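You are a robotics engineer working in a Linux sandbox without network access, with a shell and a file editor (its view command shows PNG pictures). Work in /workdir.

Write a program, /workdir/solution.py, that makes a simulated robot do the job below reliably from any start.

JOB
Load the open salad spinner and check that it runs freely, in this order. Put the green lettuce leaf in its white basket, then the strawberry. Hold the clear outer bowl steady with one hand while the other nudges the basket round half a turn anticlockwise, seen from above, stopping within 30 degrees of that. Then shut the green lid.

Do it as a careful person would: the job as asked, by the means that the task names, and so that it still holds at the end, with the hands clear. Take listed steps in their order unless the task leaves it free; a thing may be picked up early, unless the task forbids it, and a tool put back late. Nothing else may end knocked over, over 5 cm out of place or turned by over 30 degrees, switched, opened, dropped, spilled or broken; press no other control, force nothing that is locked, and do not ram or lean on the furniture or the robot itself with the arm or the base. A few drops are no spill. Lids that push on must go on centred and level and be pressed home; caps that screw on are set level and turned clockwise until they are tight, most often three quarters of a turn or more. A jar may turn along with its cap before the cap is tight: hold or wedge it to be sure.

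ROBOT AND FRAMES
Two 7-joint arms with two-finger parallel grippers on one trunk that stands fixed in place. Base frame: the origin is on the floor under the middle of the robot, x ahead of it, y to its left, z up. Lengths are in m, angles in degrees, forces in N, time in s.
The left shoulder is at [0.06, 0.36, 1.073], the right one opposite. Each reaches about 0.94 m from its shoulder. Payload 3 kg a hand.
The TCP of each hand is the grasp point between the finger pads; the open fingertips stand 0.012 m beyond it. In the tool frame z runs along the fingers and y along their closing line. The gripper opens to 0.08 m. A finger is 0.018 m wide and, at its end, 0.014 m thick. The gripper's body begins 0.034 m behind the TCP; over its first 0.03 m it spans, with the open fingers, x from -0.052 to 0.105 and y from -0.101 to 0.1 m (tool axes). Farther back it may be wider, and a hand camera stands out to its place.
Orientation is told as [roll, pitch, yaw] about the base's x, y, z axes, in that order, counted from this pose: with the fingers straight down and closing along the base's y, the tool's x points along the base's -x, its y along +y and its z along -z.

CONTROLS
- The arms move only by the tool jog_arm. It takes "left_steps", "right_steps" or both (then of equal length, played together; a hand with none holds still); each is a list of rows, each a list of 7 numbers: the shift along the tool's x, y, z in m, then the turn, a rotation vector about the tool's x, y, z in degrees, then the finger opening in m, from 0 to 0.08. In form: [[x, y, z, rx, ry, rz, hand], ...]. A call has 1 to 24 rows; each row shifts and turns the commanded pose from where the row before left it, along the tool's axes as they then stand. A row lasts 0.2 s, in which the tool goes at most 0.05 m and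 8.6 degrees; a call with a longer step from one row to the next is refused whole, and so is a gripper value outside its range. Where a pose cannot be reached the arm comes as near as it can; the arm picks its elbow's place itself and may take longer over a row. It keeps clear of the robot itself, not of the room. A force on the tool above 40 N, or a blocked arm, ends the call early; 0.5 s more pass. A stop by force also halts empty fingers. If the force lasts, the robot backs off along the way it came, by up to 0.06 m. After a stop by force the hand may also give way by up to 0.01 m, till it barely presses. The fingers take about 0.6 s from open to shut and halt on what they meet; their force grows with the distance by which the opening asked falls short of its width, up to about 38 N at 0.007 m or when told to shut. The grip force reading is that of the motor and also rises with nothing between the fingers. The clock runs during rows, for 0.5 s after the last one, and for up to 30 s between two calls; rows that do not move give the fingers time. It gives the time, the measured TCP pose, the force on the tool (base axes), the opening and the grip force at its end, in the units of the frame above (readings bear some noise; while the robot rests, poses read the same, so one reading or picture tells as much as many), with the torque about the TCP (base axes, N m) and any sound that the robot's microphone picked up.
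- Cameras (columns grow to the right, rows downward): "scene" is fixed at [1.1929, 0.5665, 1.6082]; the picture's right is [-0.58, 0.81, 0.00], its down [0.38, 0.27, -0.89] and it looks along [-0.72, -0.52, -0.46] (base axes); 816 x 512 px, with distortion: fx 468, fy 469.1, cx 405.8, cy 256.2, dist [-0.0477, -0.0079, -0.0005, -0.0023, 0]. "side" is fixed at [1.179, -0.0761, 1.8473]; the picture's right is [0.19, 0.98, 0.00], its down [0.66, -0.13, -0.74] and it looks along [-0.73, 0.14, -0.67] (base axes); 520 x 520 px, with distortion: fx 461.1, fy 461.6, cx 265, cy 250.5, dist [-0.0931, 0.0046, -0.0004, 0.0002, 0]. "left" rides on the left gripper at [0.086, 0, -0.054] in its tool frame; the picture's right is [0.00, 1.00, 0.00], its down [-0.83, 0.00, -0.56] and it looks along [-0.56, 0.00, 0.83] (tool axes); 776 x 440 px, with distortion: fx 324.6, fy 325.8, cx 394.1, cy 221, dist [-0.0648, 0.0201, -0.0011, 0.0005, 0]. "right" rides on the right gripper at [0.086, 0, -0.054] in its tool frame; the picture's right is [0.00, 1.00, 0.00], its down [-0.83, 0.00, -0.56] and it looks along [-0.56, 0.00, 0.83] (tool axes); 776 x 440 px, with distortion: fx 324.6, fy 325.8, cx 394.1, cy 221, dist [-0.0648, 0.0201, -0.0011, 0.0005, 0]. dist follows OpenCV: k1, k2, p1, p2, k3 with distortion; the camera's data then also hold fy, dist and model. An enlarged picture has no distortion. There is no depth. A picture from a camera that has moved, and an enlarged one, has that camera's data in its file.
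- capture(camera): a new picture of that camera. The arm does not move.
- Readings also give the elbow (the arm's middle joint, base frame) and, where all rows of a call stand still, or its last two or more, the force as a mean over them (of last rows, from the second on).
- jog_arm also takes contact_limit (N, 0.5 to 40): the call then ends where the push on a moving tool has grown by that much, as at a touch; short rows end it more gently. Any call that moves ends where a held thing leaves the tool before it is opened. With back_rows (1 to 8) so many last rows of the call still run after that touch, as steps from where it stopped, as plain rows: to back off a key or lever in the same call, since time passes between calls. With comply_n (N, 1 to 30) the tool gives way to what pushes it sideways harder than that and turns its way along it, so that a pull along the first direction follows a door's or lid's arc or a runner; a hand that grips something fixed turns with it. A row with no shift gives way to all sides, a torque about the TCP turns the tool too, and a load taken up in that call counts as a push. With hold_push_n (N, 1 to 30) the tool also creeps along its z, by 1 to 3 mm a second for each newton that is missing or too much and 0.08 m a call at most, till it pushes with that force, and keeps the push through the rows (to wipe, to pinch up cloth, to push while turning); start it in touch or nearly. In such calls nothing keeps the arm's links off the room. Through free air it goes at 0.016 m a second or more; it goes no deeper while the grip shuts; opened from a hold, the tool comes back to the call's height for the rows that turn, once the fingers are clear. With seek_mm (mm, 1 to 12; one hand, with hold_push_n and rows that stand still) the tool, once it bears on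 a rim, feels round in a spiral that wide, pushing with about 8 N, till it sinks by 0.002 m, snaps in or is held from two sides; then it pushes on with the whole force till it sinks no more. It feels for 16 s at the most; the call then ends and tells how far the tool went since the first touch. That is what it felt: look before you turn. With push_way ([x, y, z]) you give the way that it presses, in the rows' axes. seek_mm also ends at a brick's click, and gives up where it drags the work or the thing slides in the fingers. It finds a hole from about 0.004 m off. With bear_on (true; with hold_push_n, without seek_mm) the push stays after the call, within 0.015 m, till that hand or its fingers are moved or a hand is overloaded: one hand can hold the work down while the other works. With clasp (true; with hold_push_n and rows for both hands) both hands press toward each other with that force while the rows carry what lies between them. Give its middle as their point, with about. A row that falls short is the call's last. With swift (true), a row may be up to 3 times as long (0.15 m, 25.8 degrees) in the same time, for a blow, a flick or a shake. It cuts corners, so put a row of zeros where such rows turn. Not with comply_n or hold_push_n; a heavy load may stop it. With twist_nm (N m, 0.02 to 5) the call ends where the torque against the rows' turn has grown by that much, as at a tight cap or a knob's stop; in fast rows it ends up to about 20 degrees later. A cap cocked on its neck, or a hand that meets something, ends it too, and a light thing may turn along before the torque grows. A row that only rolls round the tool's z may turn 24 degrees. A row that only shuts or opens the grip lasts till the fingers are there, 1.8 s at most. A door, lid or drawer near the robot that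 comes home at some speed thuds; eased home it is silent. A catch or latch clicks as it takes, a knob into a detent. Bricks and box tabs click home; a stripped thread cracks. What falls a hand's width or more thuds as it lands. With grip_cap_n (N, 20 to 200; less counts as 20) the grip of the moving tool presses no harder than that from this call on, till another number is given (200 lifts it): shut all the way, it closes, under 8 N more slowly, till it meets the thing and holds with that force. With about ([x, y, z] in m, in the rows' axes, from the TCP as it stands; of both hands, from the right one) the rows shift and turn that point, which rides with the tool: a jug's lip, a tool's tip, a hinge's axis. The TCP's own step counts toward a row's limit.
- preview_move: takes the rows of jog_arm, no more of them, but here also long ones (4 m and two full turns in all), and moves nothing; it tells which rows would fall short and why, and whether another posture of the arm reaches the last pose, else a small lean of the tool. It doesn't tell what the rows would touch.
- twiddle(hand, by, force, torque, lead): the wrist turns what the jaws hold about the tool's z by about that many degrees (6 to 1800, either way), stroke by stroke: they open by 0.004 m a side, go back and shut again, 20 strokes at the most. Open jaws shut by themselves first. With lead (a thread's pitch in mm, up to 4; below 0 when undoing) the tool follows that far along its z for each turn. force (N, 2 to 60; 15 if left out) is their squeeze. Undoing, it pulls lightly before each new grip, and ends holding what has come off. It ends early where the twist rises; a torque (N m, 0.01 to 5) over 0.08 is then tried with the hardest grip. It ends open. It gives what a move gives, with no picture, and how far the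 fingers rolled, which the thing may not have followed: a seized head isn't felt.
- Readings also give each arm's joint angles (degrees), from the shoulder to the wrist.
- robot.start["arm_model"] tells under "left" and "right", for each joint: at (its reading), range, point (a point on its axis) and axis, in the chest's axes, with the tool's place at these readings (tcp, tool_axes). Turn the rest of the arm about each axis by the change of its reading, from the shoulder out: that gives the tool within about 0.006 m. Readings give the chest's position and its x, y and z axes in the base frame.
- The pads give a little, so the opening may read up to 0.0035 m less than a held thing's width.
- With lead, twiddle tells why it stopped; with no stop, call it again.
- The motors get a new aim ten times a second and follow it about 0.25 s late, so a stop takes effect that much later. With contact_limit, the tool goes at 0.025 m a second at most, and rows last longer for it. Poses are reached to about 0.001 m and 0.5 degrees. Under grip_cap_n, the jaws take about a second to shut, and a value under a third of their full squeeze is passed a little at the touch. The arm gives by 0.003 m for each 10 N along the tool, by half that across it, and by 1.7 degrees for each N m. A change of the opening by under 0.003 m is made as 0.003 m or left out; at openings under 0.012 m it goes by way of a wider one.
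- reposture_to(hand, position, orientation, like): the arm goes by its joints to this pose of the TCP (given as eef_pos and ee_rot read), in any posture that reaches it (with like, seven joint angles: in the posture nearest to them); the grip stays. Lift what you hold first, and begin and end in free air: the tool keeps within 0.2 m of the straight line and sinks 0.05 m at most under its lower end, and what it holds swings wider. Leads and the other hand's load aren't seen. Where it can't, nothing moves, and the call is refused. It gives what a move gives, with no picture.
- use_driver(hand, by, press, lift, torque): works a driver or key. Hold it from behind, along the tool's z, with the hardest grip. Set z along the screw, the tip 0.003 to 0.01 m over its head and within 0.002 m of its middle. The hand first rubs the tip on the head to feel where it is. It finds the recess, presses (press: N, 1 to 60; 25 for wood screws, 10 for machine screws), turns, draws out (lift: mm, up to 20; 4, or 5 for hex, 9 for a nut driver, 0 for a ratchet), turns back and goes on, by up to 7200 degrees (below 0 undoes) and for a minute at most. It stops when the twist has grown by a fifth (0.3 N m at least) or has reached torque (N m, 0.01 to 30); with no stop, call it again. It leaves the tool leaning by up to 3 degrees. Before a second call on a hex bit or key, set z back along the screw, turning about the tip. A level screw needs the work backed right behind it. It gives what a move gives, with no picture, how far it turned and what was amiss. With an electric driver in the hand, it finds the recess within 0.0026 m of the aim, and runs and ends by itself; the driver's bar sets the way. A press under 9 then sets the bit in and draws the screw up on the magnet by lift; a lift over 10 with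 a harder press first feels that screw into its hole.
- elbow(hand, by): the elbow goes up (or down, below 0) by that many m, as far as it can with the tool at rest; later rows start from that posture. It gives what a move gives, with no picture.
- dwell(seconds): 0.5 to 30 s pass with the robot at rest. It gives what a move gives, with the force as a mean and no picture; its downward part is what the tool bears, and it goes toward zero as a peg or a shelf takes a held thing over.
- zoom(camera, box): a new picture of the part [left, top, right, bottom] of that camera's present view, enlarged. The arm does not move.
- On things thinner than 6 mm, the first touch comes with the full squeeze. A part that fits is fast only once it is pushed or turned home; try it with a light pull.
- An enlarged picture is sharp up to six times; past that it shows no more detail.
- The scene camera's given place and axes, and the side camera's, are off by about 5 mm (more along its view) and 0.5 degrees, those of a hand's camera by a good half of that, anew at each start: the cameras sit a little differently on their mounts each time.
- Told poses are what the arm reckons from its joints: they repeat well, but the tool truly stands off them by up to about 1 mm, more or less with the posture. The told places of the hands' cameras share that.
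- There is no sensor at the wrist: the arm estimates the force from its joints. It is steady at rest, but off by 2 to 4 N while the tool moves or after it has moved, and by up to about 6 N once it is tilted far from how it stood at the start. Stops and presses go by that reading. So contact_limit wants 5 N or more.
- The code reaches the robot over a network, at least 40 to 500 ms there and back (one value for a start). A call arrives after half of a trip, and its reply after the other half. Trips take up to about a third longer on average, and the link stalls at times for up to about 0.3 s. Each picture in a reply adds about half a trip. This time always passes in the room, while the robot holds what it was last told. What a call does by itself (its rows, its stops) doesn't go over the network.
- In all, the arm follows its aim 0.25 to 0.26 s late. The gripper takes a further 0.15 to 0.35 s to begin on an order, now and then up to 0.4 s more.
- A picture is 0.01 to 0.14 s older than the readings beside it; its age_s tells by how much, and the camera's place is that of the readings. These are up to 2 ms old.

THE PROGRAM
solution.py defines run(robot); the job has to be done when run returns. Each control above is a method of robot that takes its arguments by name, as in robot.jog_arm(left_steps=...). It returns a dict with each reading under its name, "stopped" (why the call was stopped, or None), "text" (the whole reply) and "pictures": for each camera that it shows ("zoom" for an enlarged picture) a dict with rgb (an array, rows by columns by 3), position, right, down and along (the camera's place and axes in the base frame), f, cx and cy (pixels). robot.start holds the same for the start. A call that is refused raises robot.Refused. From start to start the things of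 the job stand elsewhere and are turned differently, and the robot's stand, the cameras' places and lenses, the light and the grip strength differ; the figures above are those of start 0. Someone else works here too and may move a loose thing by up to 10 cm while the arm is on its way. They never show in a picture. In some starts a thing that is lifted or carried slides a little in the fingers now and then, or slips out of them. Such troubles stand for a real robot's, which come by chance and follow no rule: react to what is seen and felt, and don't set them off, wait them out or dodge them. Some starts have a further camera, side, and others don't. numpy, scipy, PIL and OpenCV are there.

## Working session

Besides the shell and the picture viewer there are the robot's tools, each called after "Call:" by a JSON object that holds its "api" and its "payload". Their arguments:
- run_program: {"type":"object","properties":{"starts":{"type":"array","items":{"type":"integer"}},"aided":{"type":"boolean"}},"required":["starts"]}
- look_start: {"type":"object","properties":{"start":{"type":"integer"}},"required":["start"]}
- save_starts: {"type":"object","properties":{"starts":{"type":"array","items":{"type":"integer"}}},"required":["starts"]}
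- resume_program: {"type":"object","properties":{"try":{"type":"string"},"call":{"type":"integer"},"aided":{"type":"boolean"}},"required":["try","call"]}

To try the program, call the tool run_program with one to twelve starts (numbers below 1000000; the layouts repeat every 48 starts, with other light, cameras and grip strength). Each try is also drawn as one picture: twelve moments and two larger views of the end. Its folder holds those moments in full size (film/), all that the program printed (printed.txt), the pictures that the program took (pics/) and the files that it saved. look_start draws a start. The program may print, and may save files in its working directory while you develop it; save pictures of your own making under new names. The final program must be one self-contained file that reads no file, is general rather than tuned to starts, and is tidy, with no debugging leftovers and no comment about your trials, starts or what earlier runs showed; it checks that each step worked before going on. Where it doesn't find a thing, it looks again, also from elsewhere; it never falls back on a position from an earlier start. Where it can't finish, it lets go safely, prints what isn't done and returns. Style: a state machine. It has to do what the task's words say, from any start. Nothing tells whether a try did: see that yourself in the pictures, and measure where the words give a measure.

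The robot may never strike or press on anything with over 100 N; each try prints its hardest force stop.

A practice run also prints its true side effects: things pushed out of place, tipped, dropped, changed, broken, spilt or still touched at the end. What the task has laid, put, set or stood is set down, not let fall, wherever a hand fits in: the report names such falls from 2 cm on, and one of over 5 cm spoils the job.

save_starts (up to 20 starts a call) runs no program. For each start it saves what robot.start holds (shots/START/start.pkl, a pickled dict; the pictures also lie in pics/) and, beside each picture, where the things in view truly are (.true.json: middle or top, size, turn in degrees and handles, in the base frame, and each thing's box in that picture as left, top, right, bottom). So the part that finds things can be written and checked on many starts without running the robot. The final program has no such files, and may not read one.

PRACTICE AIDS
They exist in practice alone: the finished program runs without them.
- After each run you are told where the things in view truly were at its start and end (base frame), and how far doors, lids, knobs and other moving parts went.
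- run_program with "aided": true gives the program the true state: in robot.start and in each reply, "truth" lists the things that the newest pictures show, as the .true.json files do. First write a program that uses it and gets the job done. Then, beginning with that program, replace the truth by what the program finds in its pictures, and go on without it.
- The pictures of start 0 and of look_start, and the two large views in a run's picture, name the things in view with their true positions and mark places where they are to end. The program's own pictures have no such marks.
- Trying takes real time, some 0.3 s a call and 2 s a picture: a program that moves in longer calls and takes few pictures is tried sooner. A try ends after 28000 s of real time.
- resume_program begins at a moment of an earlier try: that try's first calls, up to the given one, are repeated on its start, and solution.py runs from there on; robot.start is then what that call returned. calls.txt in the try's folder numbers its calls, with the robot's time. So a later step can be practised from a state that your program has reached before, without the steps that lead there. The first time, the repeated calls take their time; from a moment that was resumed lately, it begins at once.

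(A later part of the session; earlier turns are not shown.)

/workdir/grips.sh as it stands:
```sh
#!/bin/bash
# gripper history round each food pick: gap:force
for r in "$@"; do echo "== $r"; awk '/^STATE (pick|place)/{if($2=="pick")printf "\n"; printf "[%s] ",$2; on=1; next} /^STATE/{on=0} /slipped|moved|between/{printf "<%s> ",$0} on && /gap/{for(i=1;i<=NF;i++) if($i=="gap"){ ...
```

Call:
{"api": "run_program", "payload": {"starts": [114,109,113,117,96,99,100,104], "aided": true}}

```text
start 114: the program ran to its end; ended at 390 s after 185 calls; force stops 0; side effects: none; picture: runs/047_start114/film.png
truly, at the start (base frame, m): lettuce leaf middle [0.71, 0.287, 0.904], turned -121.0 degrees; salad spinner basket top [0.452, 0.463, 0.916], turned 19.0 degrees; strawberry middle [0.325, 0.733, 0.914], turned -48.0 degrees; salad spinner middle [0.449, 0.47, 0.964], turned 19.0 degrees; salad spinner basket middle [0.452, 0.463, 0.947], turned to -0.0 degrees (shut 0.0, open 360.0); salad spinner lid middle [0.395, 0.626, 1.158], turned to 105.0 degrees (shut 0.0, open 105.0); salad spinner crank middle [0.383, 0.66, 1.103], turned to -0.0 degrees (shut 0.0, open 360.0)
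truly, at the end (base frame, m): lettuce leaf middle [0.48, 0.444, 0.92], turned -26.0 degrees; salad spinner middle [0.449, 0.469, 0.964], turned 19.0 degrees; salad spinner basket middle [0.451, 0.462, 0.947], turned to 176.7 degrees (shut 0.0, open 360.0); salad spinner lid middle [0.452, 0.46, 1.029], turned to -0.0 degrees (shut 0.0, open 105.0)
truly, parts that move: salad spinner basket turns from 0 (shut) to 360 (open) degrees: -0 at the start, -0.2 to 176.8 on the way, 176.8 at the end; salad spinner lid turns from 0 (shut) to 105 (open) degrees: 105 at the start, -0 to 105 on the way, -0 at the end; salad spinner crank turns from 0 (shut) to 360 (open) degrees: -0 at the start, -0 to 0.1 on the way, 0.1 at the end; cutlery top drawer slides from 0 (shut) to 380 (open) mm: 0 at the start, 0 to 0 on the way, 0 at the end; cutlery second drawer slides from 0 (shut) to 380 (open) mm: 0 at the start, 0 to 0 on the way, 0 at the end; salad spinner basket turns from 0 (shut) to 360 (open) degrees: 0.1 at the start, 0 to 0.1 on the way, -0 at the end; soda maker locking bolt slides from 0 (shut) to 22 (open) mm: 0 at the start, 0 to 0 on the way, 0 at the end; salad spinner basket turns from 0 (shut) to 360 (open) degrees: 176.8 at the start, 176.7 to 176.8 on the way, 176.7 at the end
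958 0.3778 1.1701] off [ 0.2  0.5 -0.4] F [-0.2 -0.4  0.7] gap 0.0618/0.0620 0.1 N 
       385.2 left repost at [0.4357 0.4582 1.3125] off [-0.6  0.3  0.5] F [-0.9 -0.7  1.5] gap 0.0618/0.0620 0.1 N 
    lid angle 0.0
STATE retire 385.2
       387.9 left repost at [0.3497 0.5688 1.3922] off [-0.   0.1  0.1] F [-1.2  0.5  0.4] gap 0.0618/0.0620 0.0 N 
       389.9 left repost at [0.2378 0.6137 1.4667] off [ 0.1 -0.2 -0.4] F [-0.7 -0.3 -0.3] gap 0.0618/0.0620 0.1 N 
The job is done.
                                                                                                                                                                                                                                                                                                                                                                                                                                                                                                                                                                                                                                                                                                                                                                                                                                                                                                                                                                                                                                                                                                                                                                                                                                                                                                                                                                                                                                                                                                                                                                                                                                                                                                                                                                                                                                                                                                                                                                            
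STATES survey pick place inspect pick place inspect hold nudge inspect shut recover survey shut check_lid retire

start 109: the program ran to its end; ended at 452 s after 239 calls; force stops 0; side effects: none; picture: runs/047_start109/film.png
truly, at the start (base frame, m): lettuce leaf middle [0.805, -0.265, 0.904], turned 96.0 degrees; salad spinner basket top [0.781, -0.065, 0.916], turned -177.0 degrees; strawberry middle [0.683, 0.195, 0.914], turned 88.0 degrees; salad spinner middle [0.781, -0.072, 0.964], turned -177.0 degrees; salad spinner basket middle [0.781, -0.065, 0.947], turned to -0.0 degrees (shut 0.0, open 360.0); salad spinner lid middle [0.791, -0.238, 1.158], turned to 105.0 degrees (shut 0.0, open 105.0)
truly, at the end (base frame, m): strawberry middle [0.791, -0.038, 0.93], turned 63.0 degrees; salad spinner middle [0.78, -0.078, 0.964], turned -177.0 degrees; salad spinner basket middle [0.78, -0.071, 0.947], turned to 168.8 degrees (shut 0.0, open 360.0); salad spinner lid middle [0.78, -0.069, 1.029], turned to -0.0 degrees (shut 0.0, open 105.0); food dehydrator heat dial middle [0.16, 0.816, 1.137], turned to 0.0 degrees (shut 0.0, open 180.0)
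truly, parts that move: salad spinner basket turns from 0 (shut) to 360 (open) degrees: -0 at the start, -0.3 to -0 on the way, -0.3 at the end; salad spinner lid turns from 0 (shut) to 105 (open) degrees: 105 at the start, -0 to 105 on the way, -0 at the end; food dehydrator heat dial turns from 0 (shut) to 180 (open) degrees: 0 at the start, 0 to 0 on the way, 0 at the end; salad spinner crank turns from 0 (shut) to 360 (open) degrees: -0 at the start, -0.1 to -0 on the way, -0.1 at the end; cutlery top drawer slides from 0 (shut) to 380 (open) mm: 0 at the start, 0 to 0 on the way, 0 at the end; cutlery second drawer slides from 0 (shut) to 380 (open) mm: 0 at the start, 0 to 0 on the way, 0 at the end; soda maker locking bolt slides from 0 (shut) to 22 (open) mm: 0 at the start, 0 to 0 on the way, 0 at the end; salad spinner basket turns from 0 (shut) to 360 (open) degrees: -0.3 at the start, -0.3 to -0.3 on the way, -0.3 at the end
4 1. ] gap 0.0620/0.0620 0.1 N 
    lid angle 0.0
STATE retire 444.9
       447.7 right repost at [ 0.6668 -0.4008  1.3951] off [ 0.6  1.1 -0.8] F [-1.   0.9  3. ] gap 0.0620/0.0620 0.0 N 
       450.1 right repost at [ 0.4657 -0.5865  1.4478] off [ 1.  -0.5 -0.3] F [-0.9  1.1  0.9] gap 0.0620/0.0620 0.1 N 
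       451.8 right repost at [ 0.2381 -0.6139  1.4665] off [ 0.2  0.1 -0.6] F [-0.2 -0.4  0.8] gap 0.0620/0.0620 0.0 N 
The job is done.
                                                                                                                                                                                                                                                                                                                                                                                                                                                                                                                                                                                                                                                                                                                                                                                                                                                                                                                                                                                                                                                                                                                                                                                                                                                                                                                                                                                                                                                                                                                                                                                                                                                                                                                                                                                                                                                                                                                                                                            
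STATES survey pick recover survey pick recover survey pick place inspect pick recover survey pick place inspect hold nudge inspect shut check_lid retire

start 113: the program ran to its end; ended at 317 s after 162 calls; force stops 0; side effects: none; picture: runs/047_start113/film.png
truly, at the start (base frame, m): lettuce leaf middle [0.565, -0.283, 0.904], turned 68.0 degrees; salad spinner basket top [0.725, 0.033, 0.916], turned -18.0 degrees; strawberry middle [0.938, 0.303, 0.914], turned 102.0 degrees; salad spinner middle [0.727, 0.04, 0.964], turned -18.0 degrees; salad spinner basket middle [0.725, 0.033, 0.947], turned to 0.0 degrees (shut 0.0, open 360.0); salad spinner lid middle [0.778, 0.198, 1.158], turned to 105.0 degrees (shut 0.0, open 105.0)
truly, at the end (base frame, m): lettuce leaf middle [0.689, 0.015, 0.92], turned -145.0 degrees; salad spinner middle [0.727, 0.037, 0.964], turned -18.0 degrees; salad spinner basket middle [0.725, 0.03, 0.947], turned to 178.6 degrees (shut 0.0, open 360.0); salad spinner lid middle [0.724, 0.028, 1.029], turned to -0.0 degrees (shut 0.0, open 105.0)
truly, parts that move: salad spinner basket turns from 0 (shut) to 360 (open) degrees: 0 at the start, -0.1 to 0 on the way, -0.1 at the end; salad spinner lid turns from 0 (shut) to 105 (open) degrees: 105 at the start, -0 to 105 on the way, -0 at the end; salad spinner crank turns from 0 (shut) to 360 (open) degrees: 0 at the start, -0.1 to 0 on the way, -0.1 at the end; cutlery top drawer slides from 0 (shut) to 380 (open) mm: 0 at the start, 0 to 0 on the way, 0 at the end; butter churn crank turns from 0 (shut) to 360 (open) degrees: 0 at the start, 0 to 0 on the way, 0 at the end; butter churn paddle turns from 0 (shut) to 360 (open) degrees: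 0 at the start, 0 to 0 on the way, 0 at the end; soda maker ram slides from -2 (shut) to 51 (open) mm: 0 at the start, 0 to 0 on the way, 0 at the end; soda maker gas valve turns from 0 (shut) to 180 (open) degrees: 0 at the start, 0 to 0 on the way, 0 at the end
gle 0.0
STATE retire 308.6
       311.2 left repost at [0.6804 0.3709 1.3902] off [-0.2  0.4 -0.1] F [ 0.  -0.6  0.1] gap 0.0619/0.0622 0.1 N 
       313.4 left repost at [0.4752 0.582  1.4449] off [-0.2  0.2  0.3] F [ 1.4 -0.5  1.7] gap 0.0619/0.0622 0.0 N 
       315.7 left repost at [0.2376 0.6137 1.4675] off [-0.1 -0.2  0.3] F [0.4 1.5 0.9] gap 0.0619/0.0622 0.1 N 
       317.3 right repost at [ 0.2382 -0.6138  1.4671] off [ 0.5 -0.1 -0.1] F [1.2 0.1 0.1] gap 0.0148/0.0147 0.1 N 
The job is done.
                                                                                                                                                                                                                                                                                                                                                                                                                                                                                                                                                                                                                                                                                                                                                                                                                                                                                                                                                                                                                                                                                                                                                                                                                                                                                                                                                                                                                                                                                                                                                                                                                                                                                             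                                                                                                                                                                                                                                                                               
STATES survey pick place inspect pick place inspect hold nudge inspect shut check_lid retire

start 117: the program ran to its end; ended at 484 s after 287 calls; force stops 0; side effects: none; picture: runs/047_start117/film.png
truly, at the start (base frame, m): lettuce leaf middle [0.733, -0.27, 0.904], turned -46.0 degrees; salad spinner basket top [0.655, 0.193, 0.916], turned 9.0 degrees; strawberry middle [0.741, 0.407, 0.914], turned 150.0 degrees; salad spinner middle [0.654, 0.2, 0.964], turned 9.0 degrees; salad spinner basket middle [0.655, 0.193, 0.947], turned to -0.0 degrees (shut 0.0, open 360.0); salad spinner lid middle [0.628, 0.364, 1.158], turned to 105.0 degrees (shut 0.0, open 105.0)
truly, at the end (base frame, m): lettuce leaf middle [0.635, 0.164, 0.92], turned 35.0 degrees; strawberry middle [0.687, 0.189, 0.93], turned 162.0 degrees; salad spinner middle [0.653, 0.199, 0.964], turned 9.0 degrees; salad spinner basket middle [0.655, 0.192, 0.947], turned to 178.6 degrees (shut 0.0, open 360.0); salad spinner lid middle [0.655, 0.19, 1.029], turned to -0.0 degrees (shut 0.0, open 105.0)
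truly, parts that move: salad spinner basket turns from 0 (shut) to 360 (open) degrees: -0 at the start, -0.1 to -0 on the way, -0.1 at the end; salad spinner lid turns from 0 (shut) to 105 (open) degrees: 105 at the start, -0 to 105 on the way, -0 at the end; salad spinner crank turns from 0 (shut) to 360 (open) degrees: -0 at the start, -0 to 0.2 on the way, 0.2 at the end; cutlery top drawer slides from 0 (shut) to 380 (open) mm: 0 at the start, 0 to 0 on the way, 0 at the end; bottle capper ram slides from -2 (shut) to 54 (open) mm: -0 at the start, -0 to -0 on the way, -0 at the end; food dehydrator heat dial turns from 0 (shut) to 180 (open) degrees: 0 at the start, 0 to 0 on the way, 0 at the end; cutlery second drawer slides from 0 (shut) to 380 (open) mm: 0 at the start, 0 to 0 on the way, 0 at the end; salad spinner basket turns from 0 (shut) to 360 (open) degrees: -0.1 at the start, -0.1 to 178.9 on the way, 178.6 at the end
 at [0.5968 0.452  1.3874] off [-0.5  0.4 -0.3] F [ 0.1 -1.1 -1.8] gap 0.0618/0.0619 0.1 N 
       482.2 left repost at [0.4213 0.5952 1.4365] off [-0.2  0.3  0.1] F [-1.5 -1.2 -0.5] gap 0.0618/0.0619 0.0 N 
       484.0 left repost at [0.2374 0.6143 1.467 ] off [-0.4  0.4 -0.2] F [-1.  -0.1  1. ] gap 0.0618/0.0619 0.1 N 
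The job is done.
                                                                                                                                                                                                                                                                                                                                                                                                                                                                                                                                                                                                                                                                                                                                                                                                                                                                                                                                                                                                                                                                                                                                                                                                                                                                                                                                                                                                                                                                                                                                                                                                                                                                                                                                                                                                                                                                                                                                                                            
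STATES survey pick place inspect seek pick recover survey pick recover survey pick recover survey pick recover survey pick recover survey pick recover survey pick recover survey pick recover survey pick place inspect hold nudge inspect shut check_lid retire

start 96: the program ran to its end; ended at 393 s after 220 calls; force stops 0; side effects: none; picture: runs/047_start96/film.png
truly, at the start (base frame, m): lettuce leaf middle [0.663, -0.211, 0.904], turned 22.0 degrees; salad spinner basket top [0.617, 0.178, 0.916], turned 91.0 degrees; strawberry middle [0.628, 0.395, 0.914], turned 106.0 degrees; salad spinner middle [0.609, 0.178, 0.964], turned 91.0 degrees; salad spinner basket middle [0.617, 0.178, 0.947], turned to -0.0 degrees (shut 0.0, open 360.0); salad spinner lid middle [0.444, 0.176, 1.158], turned to 105.0 degrees (shut 0.0, open 105.0); salad spinner crank middle [0.408, 0.176, 1.103], turned to -0.0 degrees (shut 0.0, open 360.0)
truly, at the end (base frame, m): strawberry middle [0.64, 0.206, 0.93], turned -129.0 degrees; salad spinner middle [0.615, 0.177, 0.964], turned 89.0 degrees; salad spinner basket middle [0.622, 0.177, 0.947], turned to 182.4 degrees (shut 0.0, open 360.0); salad spinner lid middle [0.624, 0.177, 1.029], turned to -0.0 degrees (shut 0.0, open 105.0)
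truly, parts that move: salad spinner basket turns from 0 (shut) to 360 (open) degrees: -0 at the start, -0 to 0.1 on the way, 0.1 at the end; salad spinner lid turns from 0 (shut) to 105 (open) degrees: 105 at the start, -0 to 105 on the way, -0 at the end; salad spinner crank turns from 0 (shut) to 360 (open) degrees: -0 at the start, -0.4 to -0 on the way, -0.4 at the end; cutlery top drawer slides from 0 (shut) to 380 (open) mm: 0 at the start, 0 to 0 on the way, 0 at the end; food dehydrator door turns from 0 (shut) to 110 (open) degrees: 0 at the start, 0 to 0 on the way, 0 at the end; cutlery second drawer slides from 0 (shut) to 380 (open) mm: 0 at the start, 0 to 0 on the way, 0 at the end; salad spinner basket turns from 0 (shut) to 360 (open) degrees: 0.3 at the start, 0.2 to 0.3 on the way, 0.2 at the end; salad spinner basket turns from 0 (shut) to 360 (open) degrees: 0.2 at the start, 0.2 to 182.4 on the way, 182.4 at the end
06] [ -6.  12.  23.  66.  17. 101.  98.]
       387.6 left repost at [0.6148 0.1481 1.3394] off [ 0.5  0.6 -0.6] F [-0.1  0.9  1.4] gap 0.0619/0.0620 0.1 N 
    lid angle 1.0
STATE retire 387.6
       390.7 left repost at [0.5096 0.4716 1.4138] off [ 0.1 -0.7  0.4] F [-0.9 -0.3  0.8] gap 0.0619/0.0620 0.1 N 
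       392.8 left repost at [0.2379 0.613  1.4667] off [ 0.2 -0.7 -0.4] F [0.4 0.8 1.8] gap 0.0619/0.0620 0.1 N 
The job is done.
                                                                                                                                                                                                                                                                                                                                                                                                                                                                                                                                                                                                                                                                                                                                                                                                                                                                                                                                                                                                                                                                                                                                                                                                                                                                                                                                                                                                                                                                                                                                                                                                                                                                                                                                                                                                                                                                                                                                                                            
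STATES survey pick place recover survey pick place inspect pick recover survey pick place inspect hold nudge inspect shut recover survey shut check_lid retire

start 99: the program ran to its end; ended at 347 s after 212 calls; force stops 0; side effects: none; picture: runs/047_start99/film.png
truly, at the start (base frame, m): lettuce leaf middle [0.786, -0.505, 0.904], turned 25.0 degrees; salad spinner basket top [0.718, -0.092, 0.916], turned -173.0 degrees; strawberry middle [0.75, 0.118, 0.914], turned 75.0 degrees; salad spinner middle [0.719, -0.099, 0.964], turned -173.0 degrees; salad spinner basket middle [0.718, -0.092, 0.947], turned to -0.0 degrees (shut 0.0, open 360.0); salad spinner lid middle [0.739, -0.264, 1.158], turned to 105.0 degrees (shut 0.0, open 105.0)
truly, at the end (base frame, m): lettuce leaf middle [0.693, -0.071, 0.92], turned -65.0 degrees; strawberry middle [0.704, -0.112, 0.93], turned -97.0 degrees; salad spinner middle [0.718, -0.099, 0.964], turned -173.0 degrees; salad spinner basket middle [0.717, -0.091, 0.947], turned to 177.9 degrees (shut 0.0, open 360.0); salad spinner lid middle [0.717, -0.089, 1.029], turned to -0.0 degrees (shut 0.0, open 105.0); food dehydrator heat dial middle [0.21, 0.916, 1.137], turned to 0.0 degrees (shut 0.0, open 180.0)
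truly, parts that move: salad spinner basket turns from 0 (shut) to 360 (open) degrees: -0 at the start, -0.1 to 177.7 on the way, 177.7 at the end; salad spinner lid turns from 0 (shut) to 105 (open) degrees: 105 at the start, -0 to 105 on the way, -0 at the end; salad spinner crank turns from 0 (shut) to 360 (open) degrees: -0 at the start, -0.1 to -0 on the way, -0.1 at the end; cutlery top drawer slides from 0 (shut) to 380 (open) mm: 0 at the start, 0 to 0 on the way, 0 at the end; salad spinner basket turns from 0 (shut) to 360 (open) degrees: -0.1 at the start, -0.4 to 177.7 on the way, 177.6 at the end; salad spinner basket turns from 0 (shut) to 360 (open) degrees: 177.8 at the start, 177.8 to 177.9 on the way, 177.9 at the end; salad spinner basket turns from 0 (shut) to 360 (open) degrees: 177.9 at the start, 177.9 to 177.9 on the way, 177.9 at the end; food dehydrator heat dial turns from 0 (shut) to 180 (open) degrees: 0 at the start, 0 to 0 on the way, 0 at the end
341.6 left repost at [0.2384 0.6141 1.467 ] off [ 0.7  0.  -0.3] F [-1.6 -0.5 -0.8] gap 0.0148/0.0149 0.0 N 
       343.5 right repost at [ 0.6641 -0.4307  1.3858] off [-0.2 -0.5 -0.1] F [ 0.1  0.3 -0.5] gap 0.0618/0.0619 0.0 N 
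       345.4 right repost at [ 0.4519 -0.6122  1.4409] off [-0.4 -0.2 -0.6] F [-0.6 -0.1 -0.4] gap 0.0618/0.0619 0.0 N 
       347.3 right repost at [ 0.2375 -0.6138  1.4668] off [-0.3 -0.1 -0.4] F [-0.4  0.9 -1.5] gap 0.0618/0.0619 0.0 N 
The job is done.
                                                                                                                                                                                                                                                                                                                                                                                                                                                                                                                                                                                                                                                                                                                                                                                                                                                                                                                                                                                                                                                                                                                                                                                                                                                                                                                                                                                                                                                                                                                                                                                                                                                                                                                                                                                                                                                                                                                                                                            
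STATES survey pick place inspect pick recover survey pick place inspect hold nudge inspect shut check_lid retire

start 100: the program ran to its end; ended at 334 s after 197 calls; force stops 0; side effects: none; picture: runs/047_start100/film.png
truly, at the start (base frame, m): lettuce leaf middle [0.766, -0.307, 0.904], turned 139.0 degrees; salad spinner basket top [0.681, 0.028, 0.916], turned 81.0 degrees; strawberry middle [0.588, 0.298, 0.914], turned -34.0 degrees; salad spinner middle [0.674, 0.029, 0.964], turned 81.0 degrees; salad spinner basket middle [0.681, 0.028, 0.947], turned to -0.0 degrees (shut 0.0, open 360.0); salad spinner lid middle [0.51, 0.054, 1.158], turned to 105.0 degrees (shut 0.0, open 105.0); salad spinner crank middle [0.475, 0.059, 1.103], turned to -0.0 degrees (shut 0.0, open 360.0)
truly, at the end (base frame, m): lettuce leaf middle [0.702, -0.008, 0.92], turned -64.0 degrees; salad spinner middle [0.675, 0.031, 0.964], turned 83.0 degrees; salad spinner basket middle [0.682, 0.03, 0.947], turned to 177.5 degrees (shut 0.0, open 360.0); salad spinner lid middle [0.684, 0.029, 1.029], turned to -0.0 degrees (shut 0.0, open 105.0)
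truly, parts that move: salad spinner basket turns from 0 (shut) to 360 (open) degrees: -0 at the start, -0.5 to -0 on the way, -0.4 at the end; salad spinner lid turns from 0 (shut) to 105 (open) degrees: 105 at the start, -0 to 105 on the way, -0 at the end; salad spinner crank turns from 0 (shut) to 360 (open) degrees: -0 at the start, -0 to 0.2 on the way, 0.2 at the end; cutlery top drawer slides from 0 (shut) to 380 (open) mm: 0 at the start, 0 to 0 on the way, 0 at the end; food dehydrator heat dial turns from 0 (shut) to 180 (open) degrees: 0 at the start, 0 to 0 on the way, 0 at the end; salad spinner basket turns from 0 (shut) to 360 (open) degrees: -0.4 at the start, -0.4 to 177.9 on the way, 177.6 at the end; salad spinner basket turns from 0 (shut) to 360 (open) degrees: 177.6 at the start, 177.6 to 177.6 on the way, 177.6 at the end; salad spinner basket turns from 0 (shut) to 360 (open) degrees: 177.6 at the start, 177.5 to 177.6 on the way, 177.5 at the end
84 0.0269 1.3554] off [ 0.3 -1.   0.2] F [ 0.7  0.2 -0.6] gap 0.0618/0.0619 0.0 N 
    lid angle 3.0000000000000004
STATE retire 327.7
       330.0 right repost at [ 0.6774 -0.2367  1.393 ] off [-0.4 -0.1  0.3] F [0.6 1.3 0.2] gap 0.0618/0.0619 0.1 N 
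       332.0 right repost at [ 0.5209 -0.5101  1.4337] off [-0.7 -0.3  0.4] F [-0.1  2.3  0. ] gap 0.0618/0.0619 0.0 N 
       334.0 right repost at [ 0.2374 -0.6143  1.4668] off [-0.4 -0.4 -0.4] F [0.6 0.6 0. ] gap 0.0618/0.0619 0.1 N 
The job is done.
                                                                                                                                                                                                                                                                                                                                                                                                                                                                                                                                                                                                                                                                                                                                                                                                                                                                                                                                                                                                                                                                                                                                                                                                                                                                                                                                                                                                                                                                                                                                                                                                                                                                                                                                                                                                                                                                                                                                                                            
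STATES survey pick place inspect pick place inspect hold nudge inspect shut check_lid retire

start 104: the program ran to its end; ended at 385 s after 201 calls; force stops 0; side effects: none; picture: runs/047_start104/film.png
truly, at the start (base frame, m): lettuce leaf middle [0.557, -0.333, 0.904], turned 147.0 degrees; salad spinner basket top [0.669, 0.039, 0.916], turned 169.0 degrees; strawberry middle [0.622, 0.523, 0.914], turned 170.0 degrees; salad spinner middle [0.668, 0.032, 0.964], turned 169.0 degrees; salad spinner basket middle [0.669, 0.039, 0.947], turned to -0.0 degrees (shut 0.0, open 360.0); salad spinner lid middle [0.637, -0.131, 1.158], turned to 105.0 degrees (shut 0.0, open 105.0)
truly, at the end (base frame, m): lettuce leaf middle [0.652, 0.08, 0.92], turned 117.0 degrees; salad spinner middle [0.666, 0.032, 0.964], turned 170.0 degrees; salad spinner basket middle [0.668, 0.039, 0.947], turned to 184.9 degrees (shut 0.0, open 360.0); salad spinner lid middle [0.668, 0.041, 1.029], turned to -0.0 degrees (shut 0.0, open 105.0)
truly, parts that move: salad spinner basket turns from 0 (shut) to 360 (open) degrees: -0 at the start, -0 to -0 on the way, 0 at the end; salad spinner lid turns from 0 (shut) to 105 (open) degrees: 105 at the start, -0 to 105 on the way, -0 at the end; salad spinner crank turns from 0 (shut) to 360 (open) degrees: -0 at the start, -0.1 to -0 on the way, -0.1 at the end; food dehydrator heat dial turns from 0 (shut) to 180 (open) degrees: 0 at the start, 0 to 0 on the way, 0 at the end; food dehydrator door turns from 0 (shut) to 110 (open) degrees: 0 at the start, 0 to 0 on the way, 0 at the end; cutlery top drawer slides from 0 (shut) to 380 (open) mm: 0 at the start, 0 to 0 on the way, 0 at the end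; salad spinner basket turns from 0 (shut) to 360 (open) degrees: 0 at the start, 0 to 185.4 on the way, 184.9 at the end; salad spinner basket turns from 0 (shut) to 360 (open) degrees: 0 at the start, 0 to 0 on the way, 0 at the end
0.8 0.1 0. ] F [ 0.7  0.1 -0.7] gap 0.0620/0.0620 0.2 N 
    lid angle 3.0000000000000004
STATE retire 378.4
       381.0 right repost at [ 0.5784 -0.19    1.492 ] off [-0.1  0.  -0.1] F [-0.4 -0.6  0. ] gap 0.0620/0.0620 0.0 N 
       383.1 right repost at [ 0.4159 -0.4261  1.5456] off [ 0.4  0.1 -0.2] F [-1.1 -0.1 -1.1] gap 0.0620/0.0620 0.0 N 
       385.3 right repost at [ 0.2378 -0.6139  1.4668] off [-0.1 -0.2 -0.3] F [-0.3 -0.1 -0.6] gap 0.0620/0.0620 0.1 N 
The job is done.
                                                                                                                                                                                                                                                                                                                                                                                                                                                                                                                                                                                                                                                                                                                                                                                                                                                                                                                                                                                                                                                                                                                                                                                                                                                                                                                                                                                                                                                                                                                                                                                                                                                                                                                                               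                                                                                                                                                                                                                             
STATES survey pick recover survey pick place inspect pick place inspect hold nudge inspect shut check_lid retire
```

```bash
cd /workdir; ls; ls runs | tail -20; wc -l src/*.py; ./grips.sh runs/047_start* 2>&1 | cut -c1-220 | head -100
```

```text
build.py
data.py
devlib.py
ed1.py
ed2.py
exp.py
exp2.py
exp3.py
exp4.py
exp5.py
geo.py
grips.sh
mkexp.py
pics
runs
shots
show.sh
show_truth.py
solution.py
src
start0
sub.py
t1.py
t10.py
t11.py
t12.py
t13.py
t14.py
t15.py
t16.py
t17.py
t18.py
t19.py
t2.py
t20.py
t21.py
t22.py
t3.py
t30.py
t31.py
t32.py
t33.py
t34.py
t35.py
t36.py
t37.py
t38.py
t39.py
t4.py
t5.py
t6.py
t7.py
t8.py
t9.py
tmp
042_start23
043_start49
043_start50
043_start53
043_start54
043_start55
043_start65
043_start66
043_start69
044_start66
045_start66
046_start66
047_start100
047_start104
047_start109
047_start113
047_start114
047_start117
047_start96
047_start99
  165 src/a_base.py
  311 src/b_vision.py
  317 src/c_arm.py
  127 src/d_moves.py
  118 src/e_rig.py
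  472 src/f_job.py
   40 src/z_dev.py
 1550 total
== runs/047_start100

[pick] 42.2:0.6 47.0:0.0 44.2:0.1 41.6:1.2 41.3:1.3 [place] r41.3:0.9 r41.3:1.2 r41.3:1.1 r41.3:0.9 41.3:1.1 
[pick] 29.4:1.4 34.6:0.0 31.4:0.0 29.1:2.0 29.1:1.5 [place] r29.1:2.3 r29.1:1.6 r29.1:2.0 r29.1:1.6 29.1:2.2 41.0:0.1 41.0:0.0 
== runs/047_start104

[pick] <pick: the lettuce leaf has been moved> 
[pick] 43.5:0.6 48.4:0.0 45.4:0.0 43.0:1.1 48.0:0.0 45.0:0.1 42.8:1.7 42.8:1.2 [place] r42.8:1.3 r42.8:1.6 r42.8:1.5 r42.8:1.5 r42.8:1.6 r42.8:1.5 42.8:1.3 
[pick] 34.0:0.3 31.0:0.1 36.0:0.1 33.0:0.0 30.0:0.0 35.0:0.1 32.0:0.0 29.3:0.5 34.3:0.0 31.4:0.0 28.8:0.9 33.8:0.2 30.8:0.1 28.6:0.7 28.6:1.2 [place] r28.6:1.7 r28.6:0.8 28.6:1.3 40.6:0.1 40.6:0.0 
== runs/047_start109

[pick] 
[pick] 
[pick] 41.4:0.9 46.4:0.1 43.4:0.1 40.8:1.1 40.8:1.5 [place] r40.8:1.3 r40.8:1.7 r40.8:1.8 r40.8:1.5 r40.8:1.5 r40.8:1.3 40.8:1.3 
[pick] <pick: the strawberry has been moved> 
[pick] 29.2:1.0 34.2:0.1 31.2:0.1 28.6:1.9 28.6:2.6 [place] r28.8:2.0 r28.8:2.0 28.6:1.9 40.6:0.0 40.6:0.1 
== runs/047_start113

[pick] 43.3:0.3 48.3:0.0 45.2:0.1 42.9:1.5 42.9:1.5 [place] r42.9:1.6 r42.9:1.3 42.9:1.5 
[pick] 29.6:0.8 29.6:1.3 [place] r29.6:0.6 r29.6:1.2 r29.6:0.9 r29.6:1.2 r29.6:0.8 29.6:1.0 41.4:0.0 41.4:0.1 
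== runs/047_start114

[pick] 42.4:1.1 47.5:0.1 44.6:0.0 42.1:1.5 42.1:1.7 [place] r42.1:2.3 r42.1:2.3 42.1:1.4 
[pick] 30.0:0.3 35.1:0.1 32.1:0.1 29.4:0.7 34.3:0.1 31.3:0.1 28.9:1.8 28.9:2.6 [place] r28.9:1.9 r28.9:2.5 r28.9:2.0 r28.9:2.5 28.9:1.4 40.8:0.0 40.8:0.1 
== runs/047_start117

[pick] 43.2:0.8 48.1:0.1 45.2:0.0 42.6:1.6 47.6:0.1 44.7:0.1 42.3:2.2 42.3:2.4 [place] r42.3:2.0 r42.3:1.9 r42.3:1.4 42.3:1.4 
[pick] 
[pick] 
[pick] 
[pick] <pick: the strawberry has been moved> 
[pick] <pick: the strawberry has been moved> 
[pick] <pick: the strawberry has been moved> 
[pick] <pick: the strawberry has been moved> 
[pick] <pick: the strawberry has been moved> 
[pick] 29.6:0.5 34.5:0.0 31.6:0.1 29.0:2.0 29.0:1.1 [place] r29.0:1.1 r29.0:2.0 r29.0:1.7 r29.0:2.2 r29.0:1.7 29.0:1.7 41.2:0.0 41.2:0.1 
== runs/047_start96

[pick] 43.2:0.8 48.2:0.0 45.4:0.1 42.8:1.4 47.5:0.1 44.6:0.1 42.5:2.0 42.5:1.7 [place] r41.8:0.1 
[pick] 43.9:0.3 49.0:0.1 45.7:0.0 43.2:1.2 48.2:0.1 45.4:0.0 42.8:2.4 42.8:1.4 [place] r42.8:1.9 r42.8:1.8 r42.8:1.5 42.8:1.3 
[pick] <pick: the strawberry has been moved> 
[pick] 30.6:1.6 30.6:1.5 [place] r30.6:1.0 r30.6:1.8 30.6:0.9 42.5:0.1 42.5:0.1 
== runs/047_start99

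[pick] 43.2:0.7 48.1:0.2 45.2:0.0 42.6:0.9 47.6:0.1 44.7:0.0 42.3:1.3 42.3:1.1 [place] r42.3:1.7 r42.3:1.6 r42.3:1.6 r42.3:1.7 r42.3:1.3 42.3:1.2 
[pick] <pick: the strawberry has been moved> 
[pick] 29.3:0.9 34.2:0.0 31.3:0.1 28.7:1.0 33.9:0.0 30.7:0.1 28.7:1.8 28.7:1.5 [place] r28.7:1.4 r28.7:1.5 r28.7:1.5 r28.7:2.2 r28.7:1.6 28.7:1.6 40.6:0.1 40.6:0.0 
```

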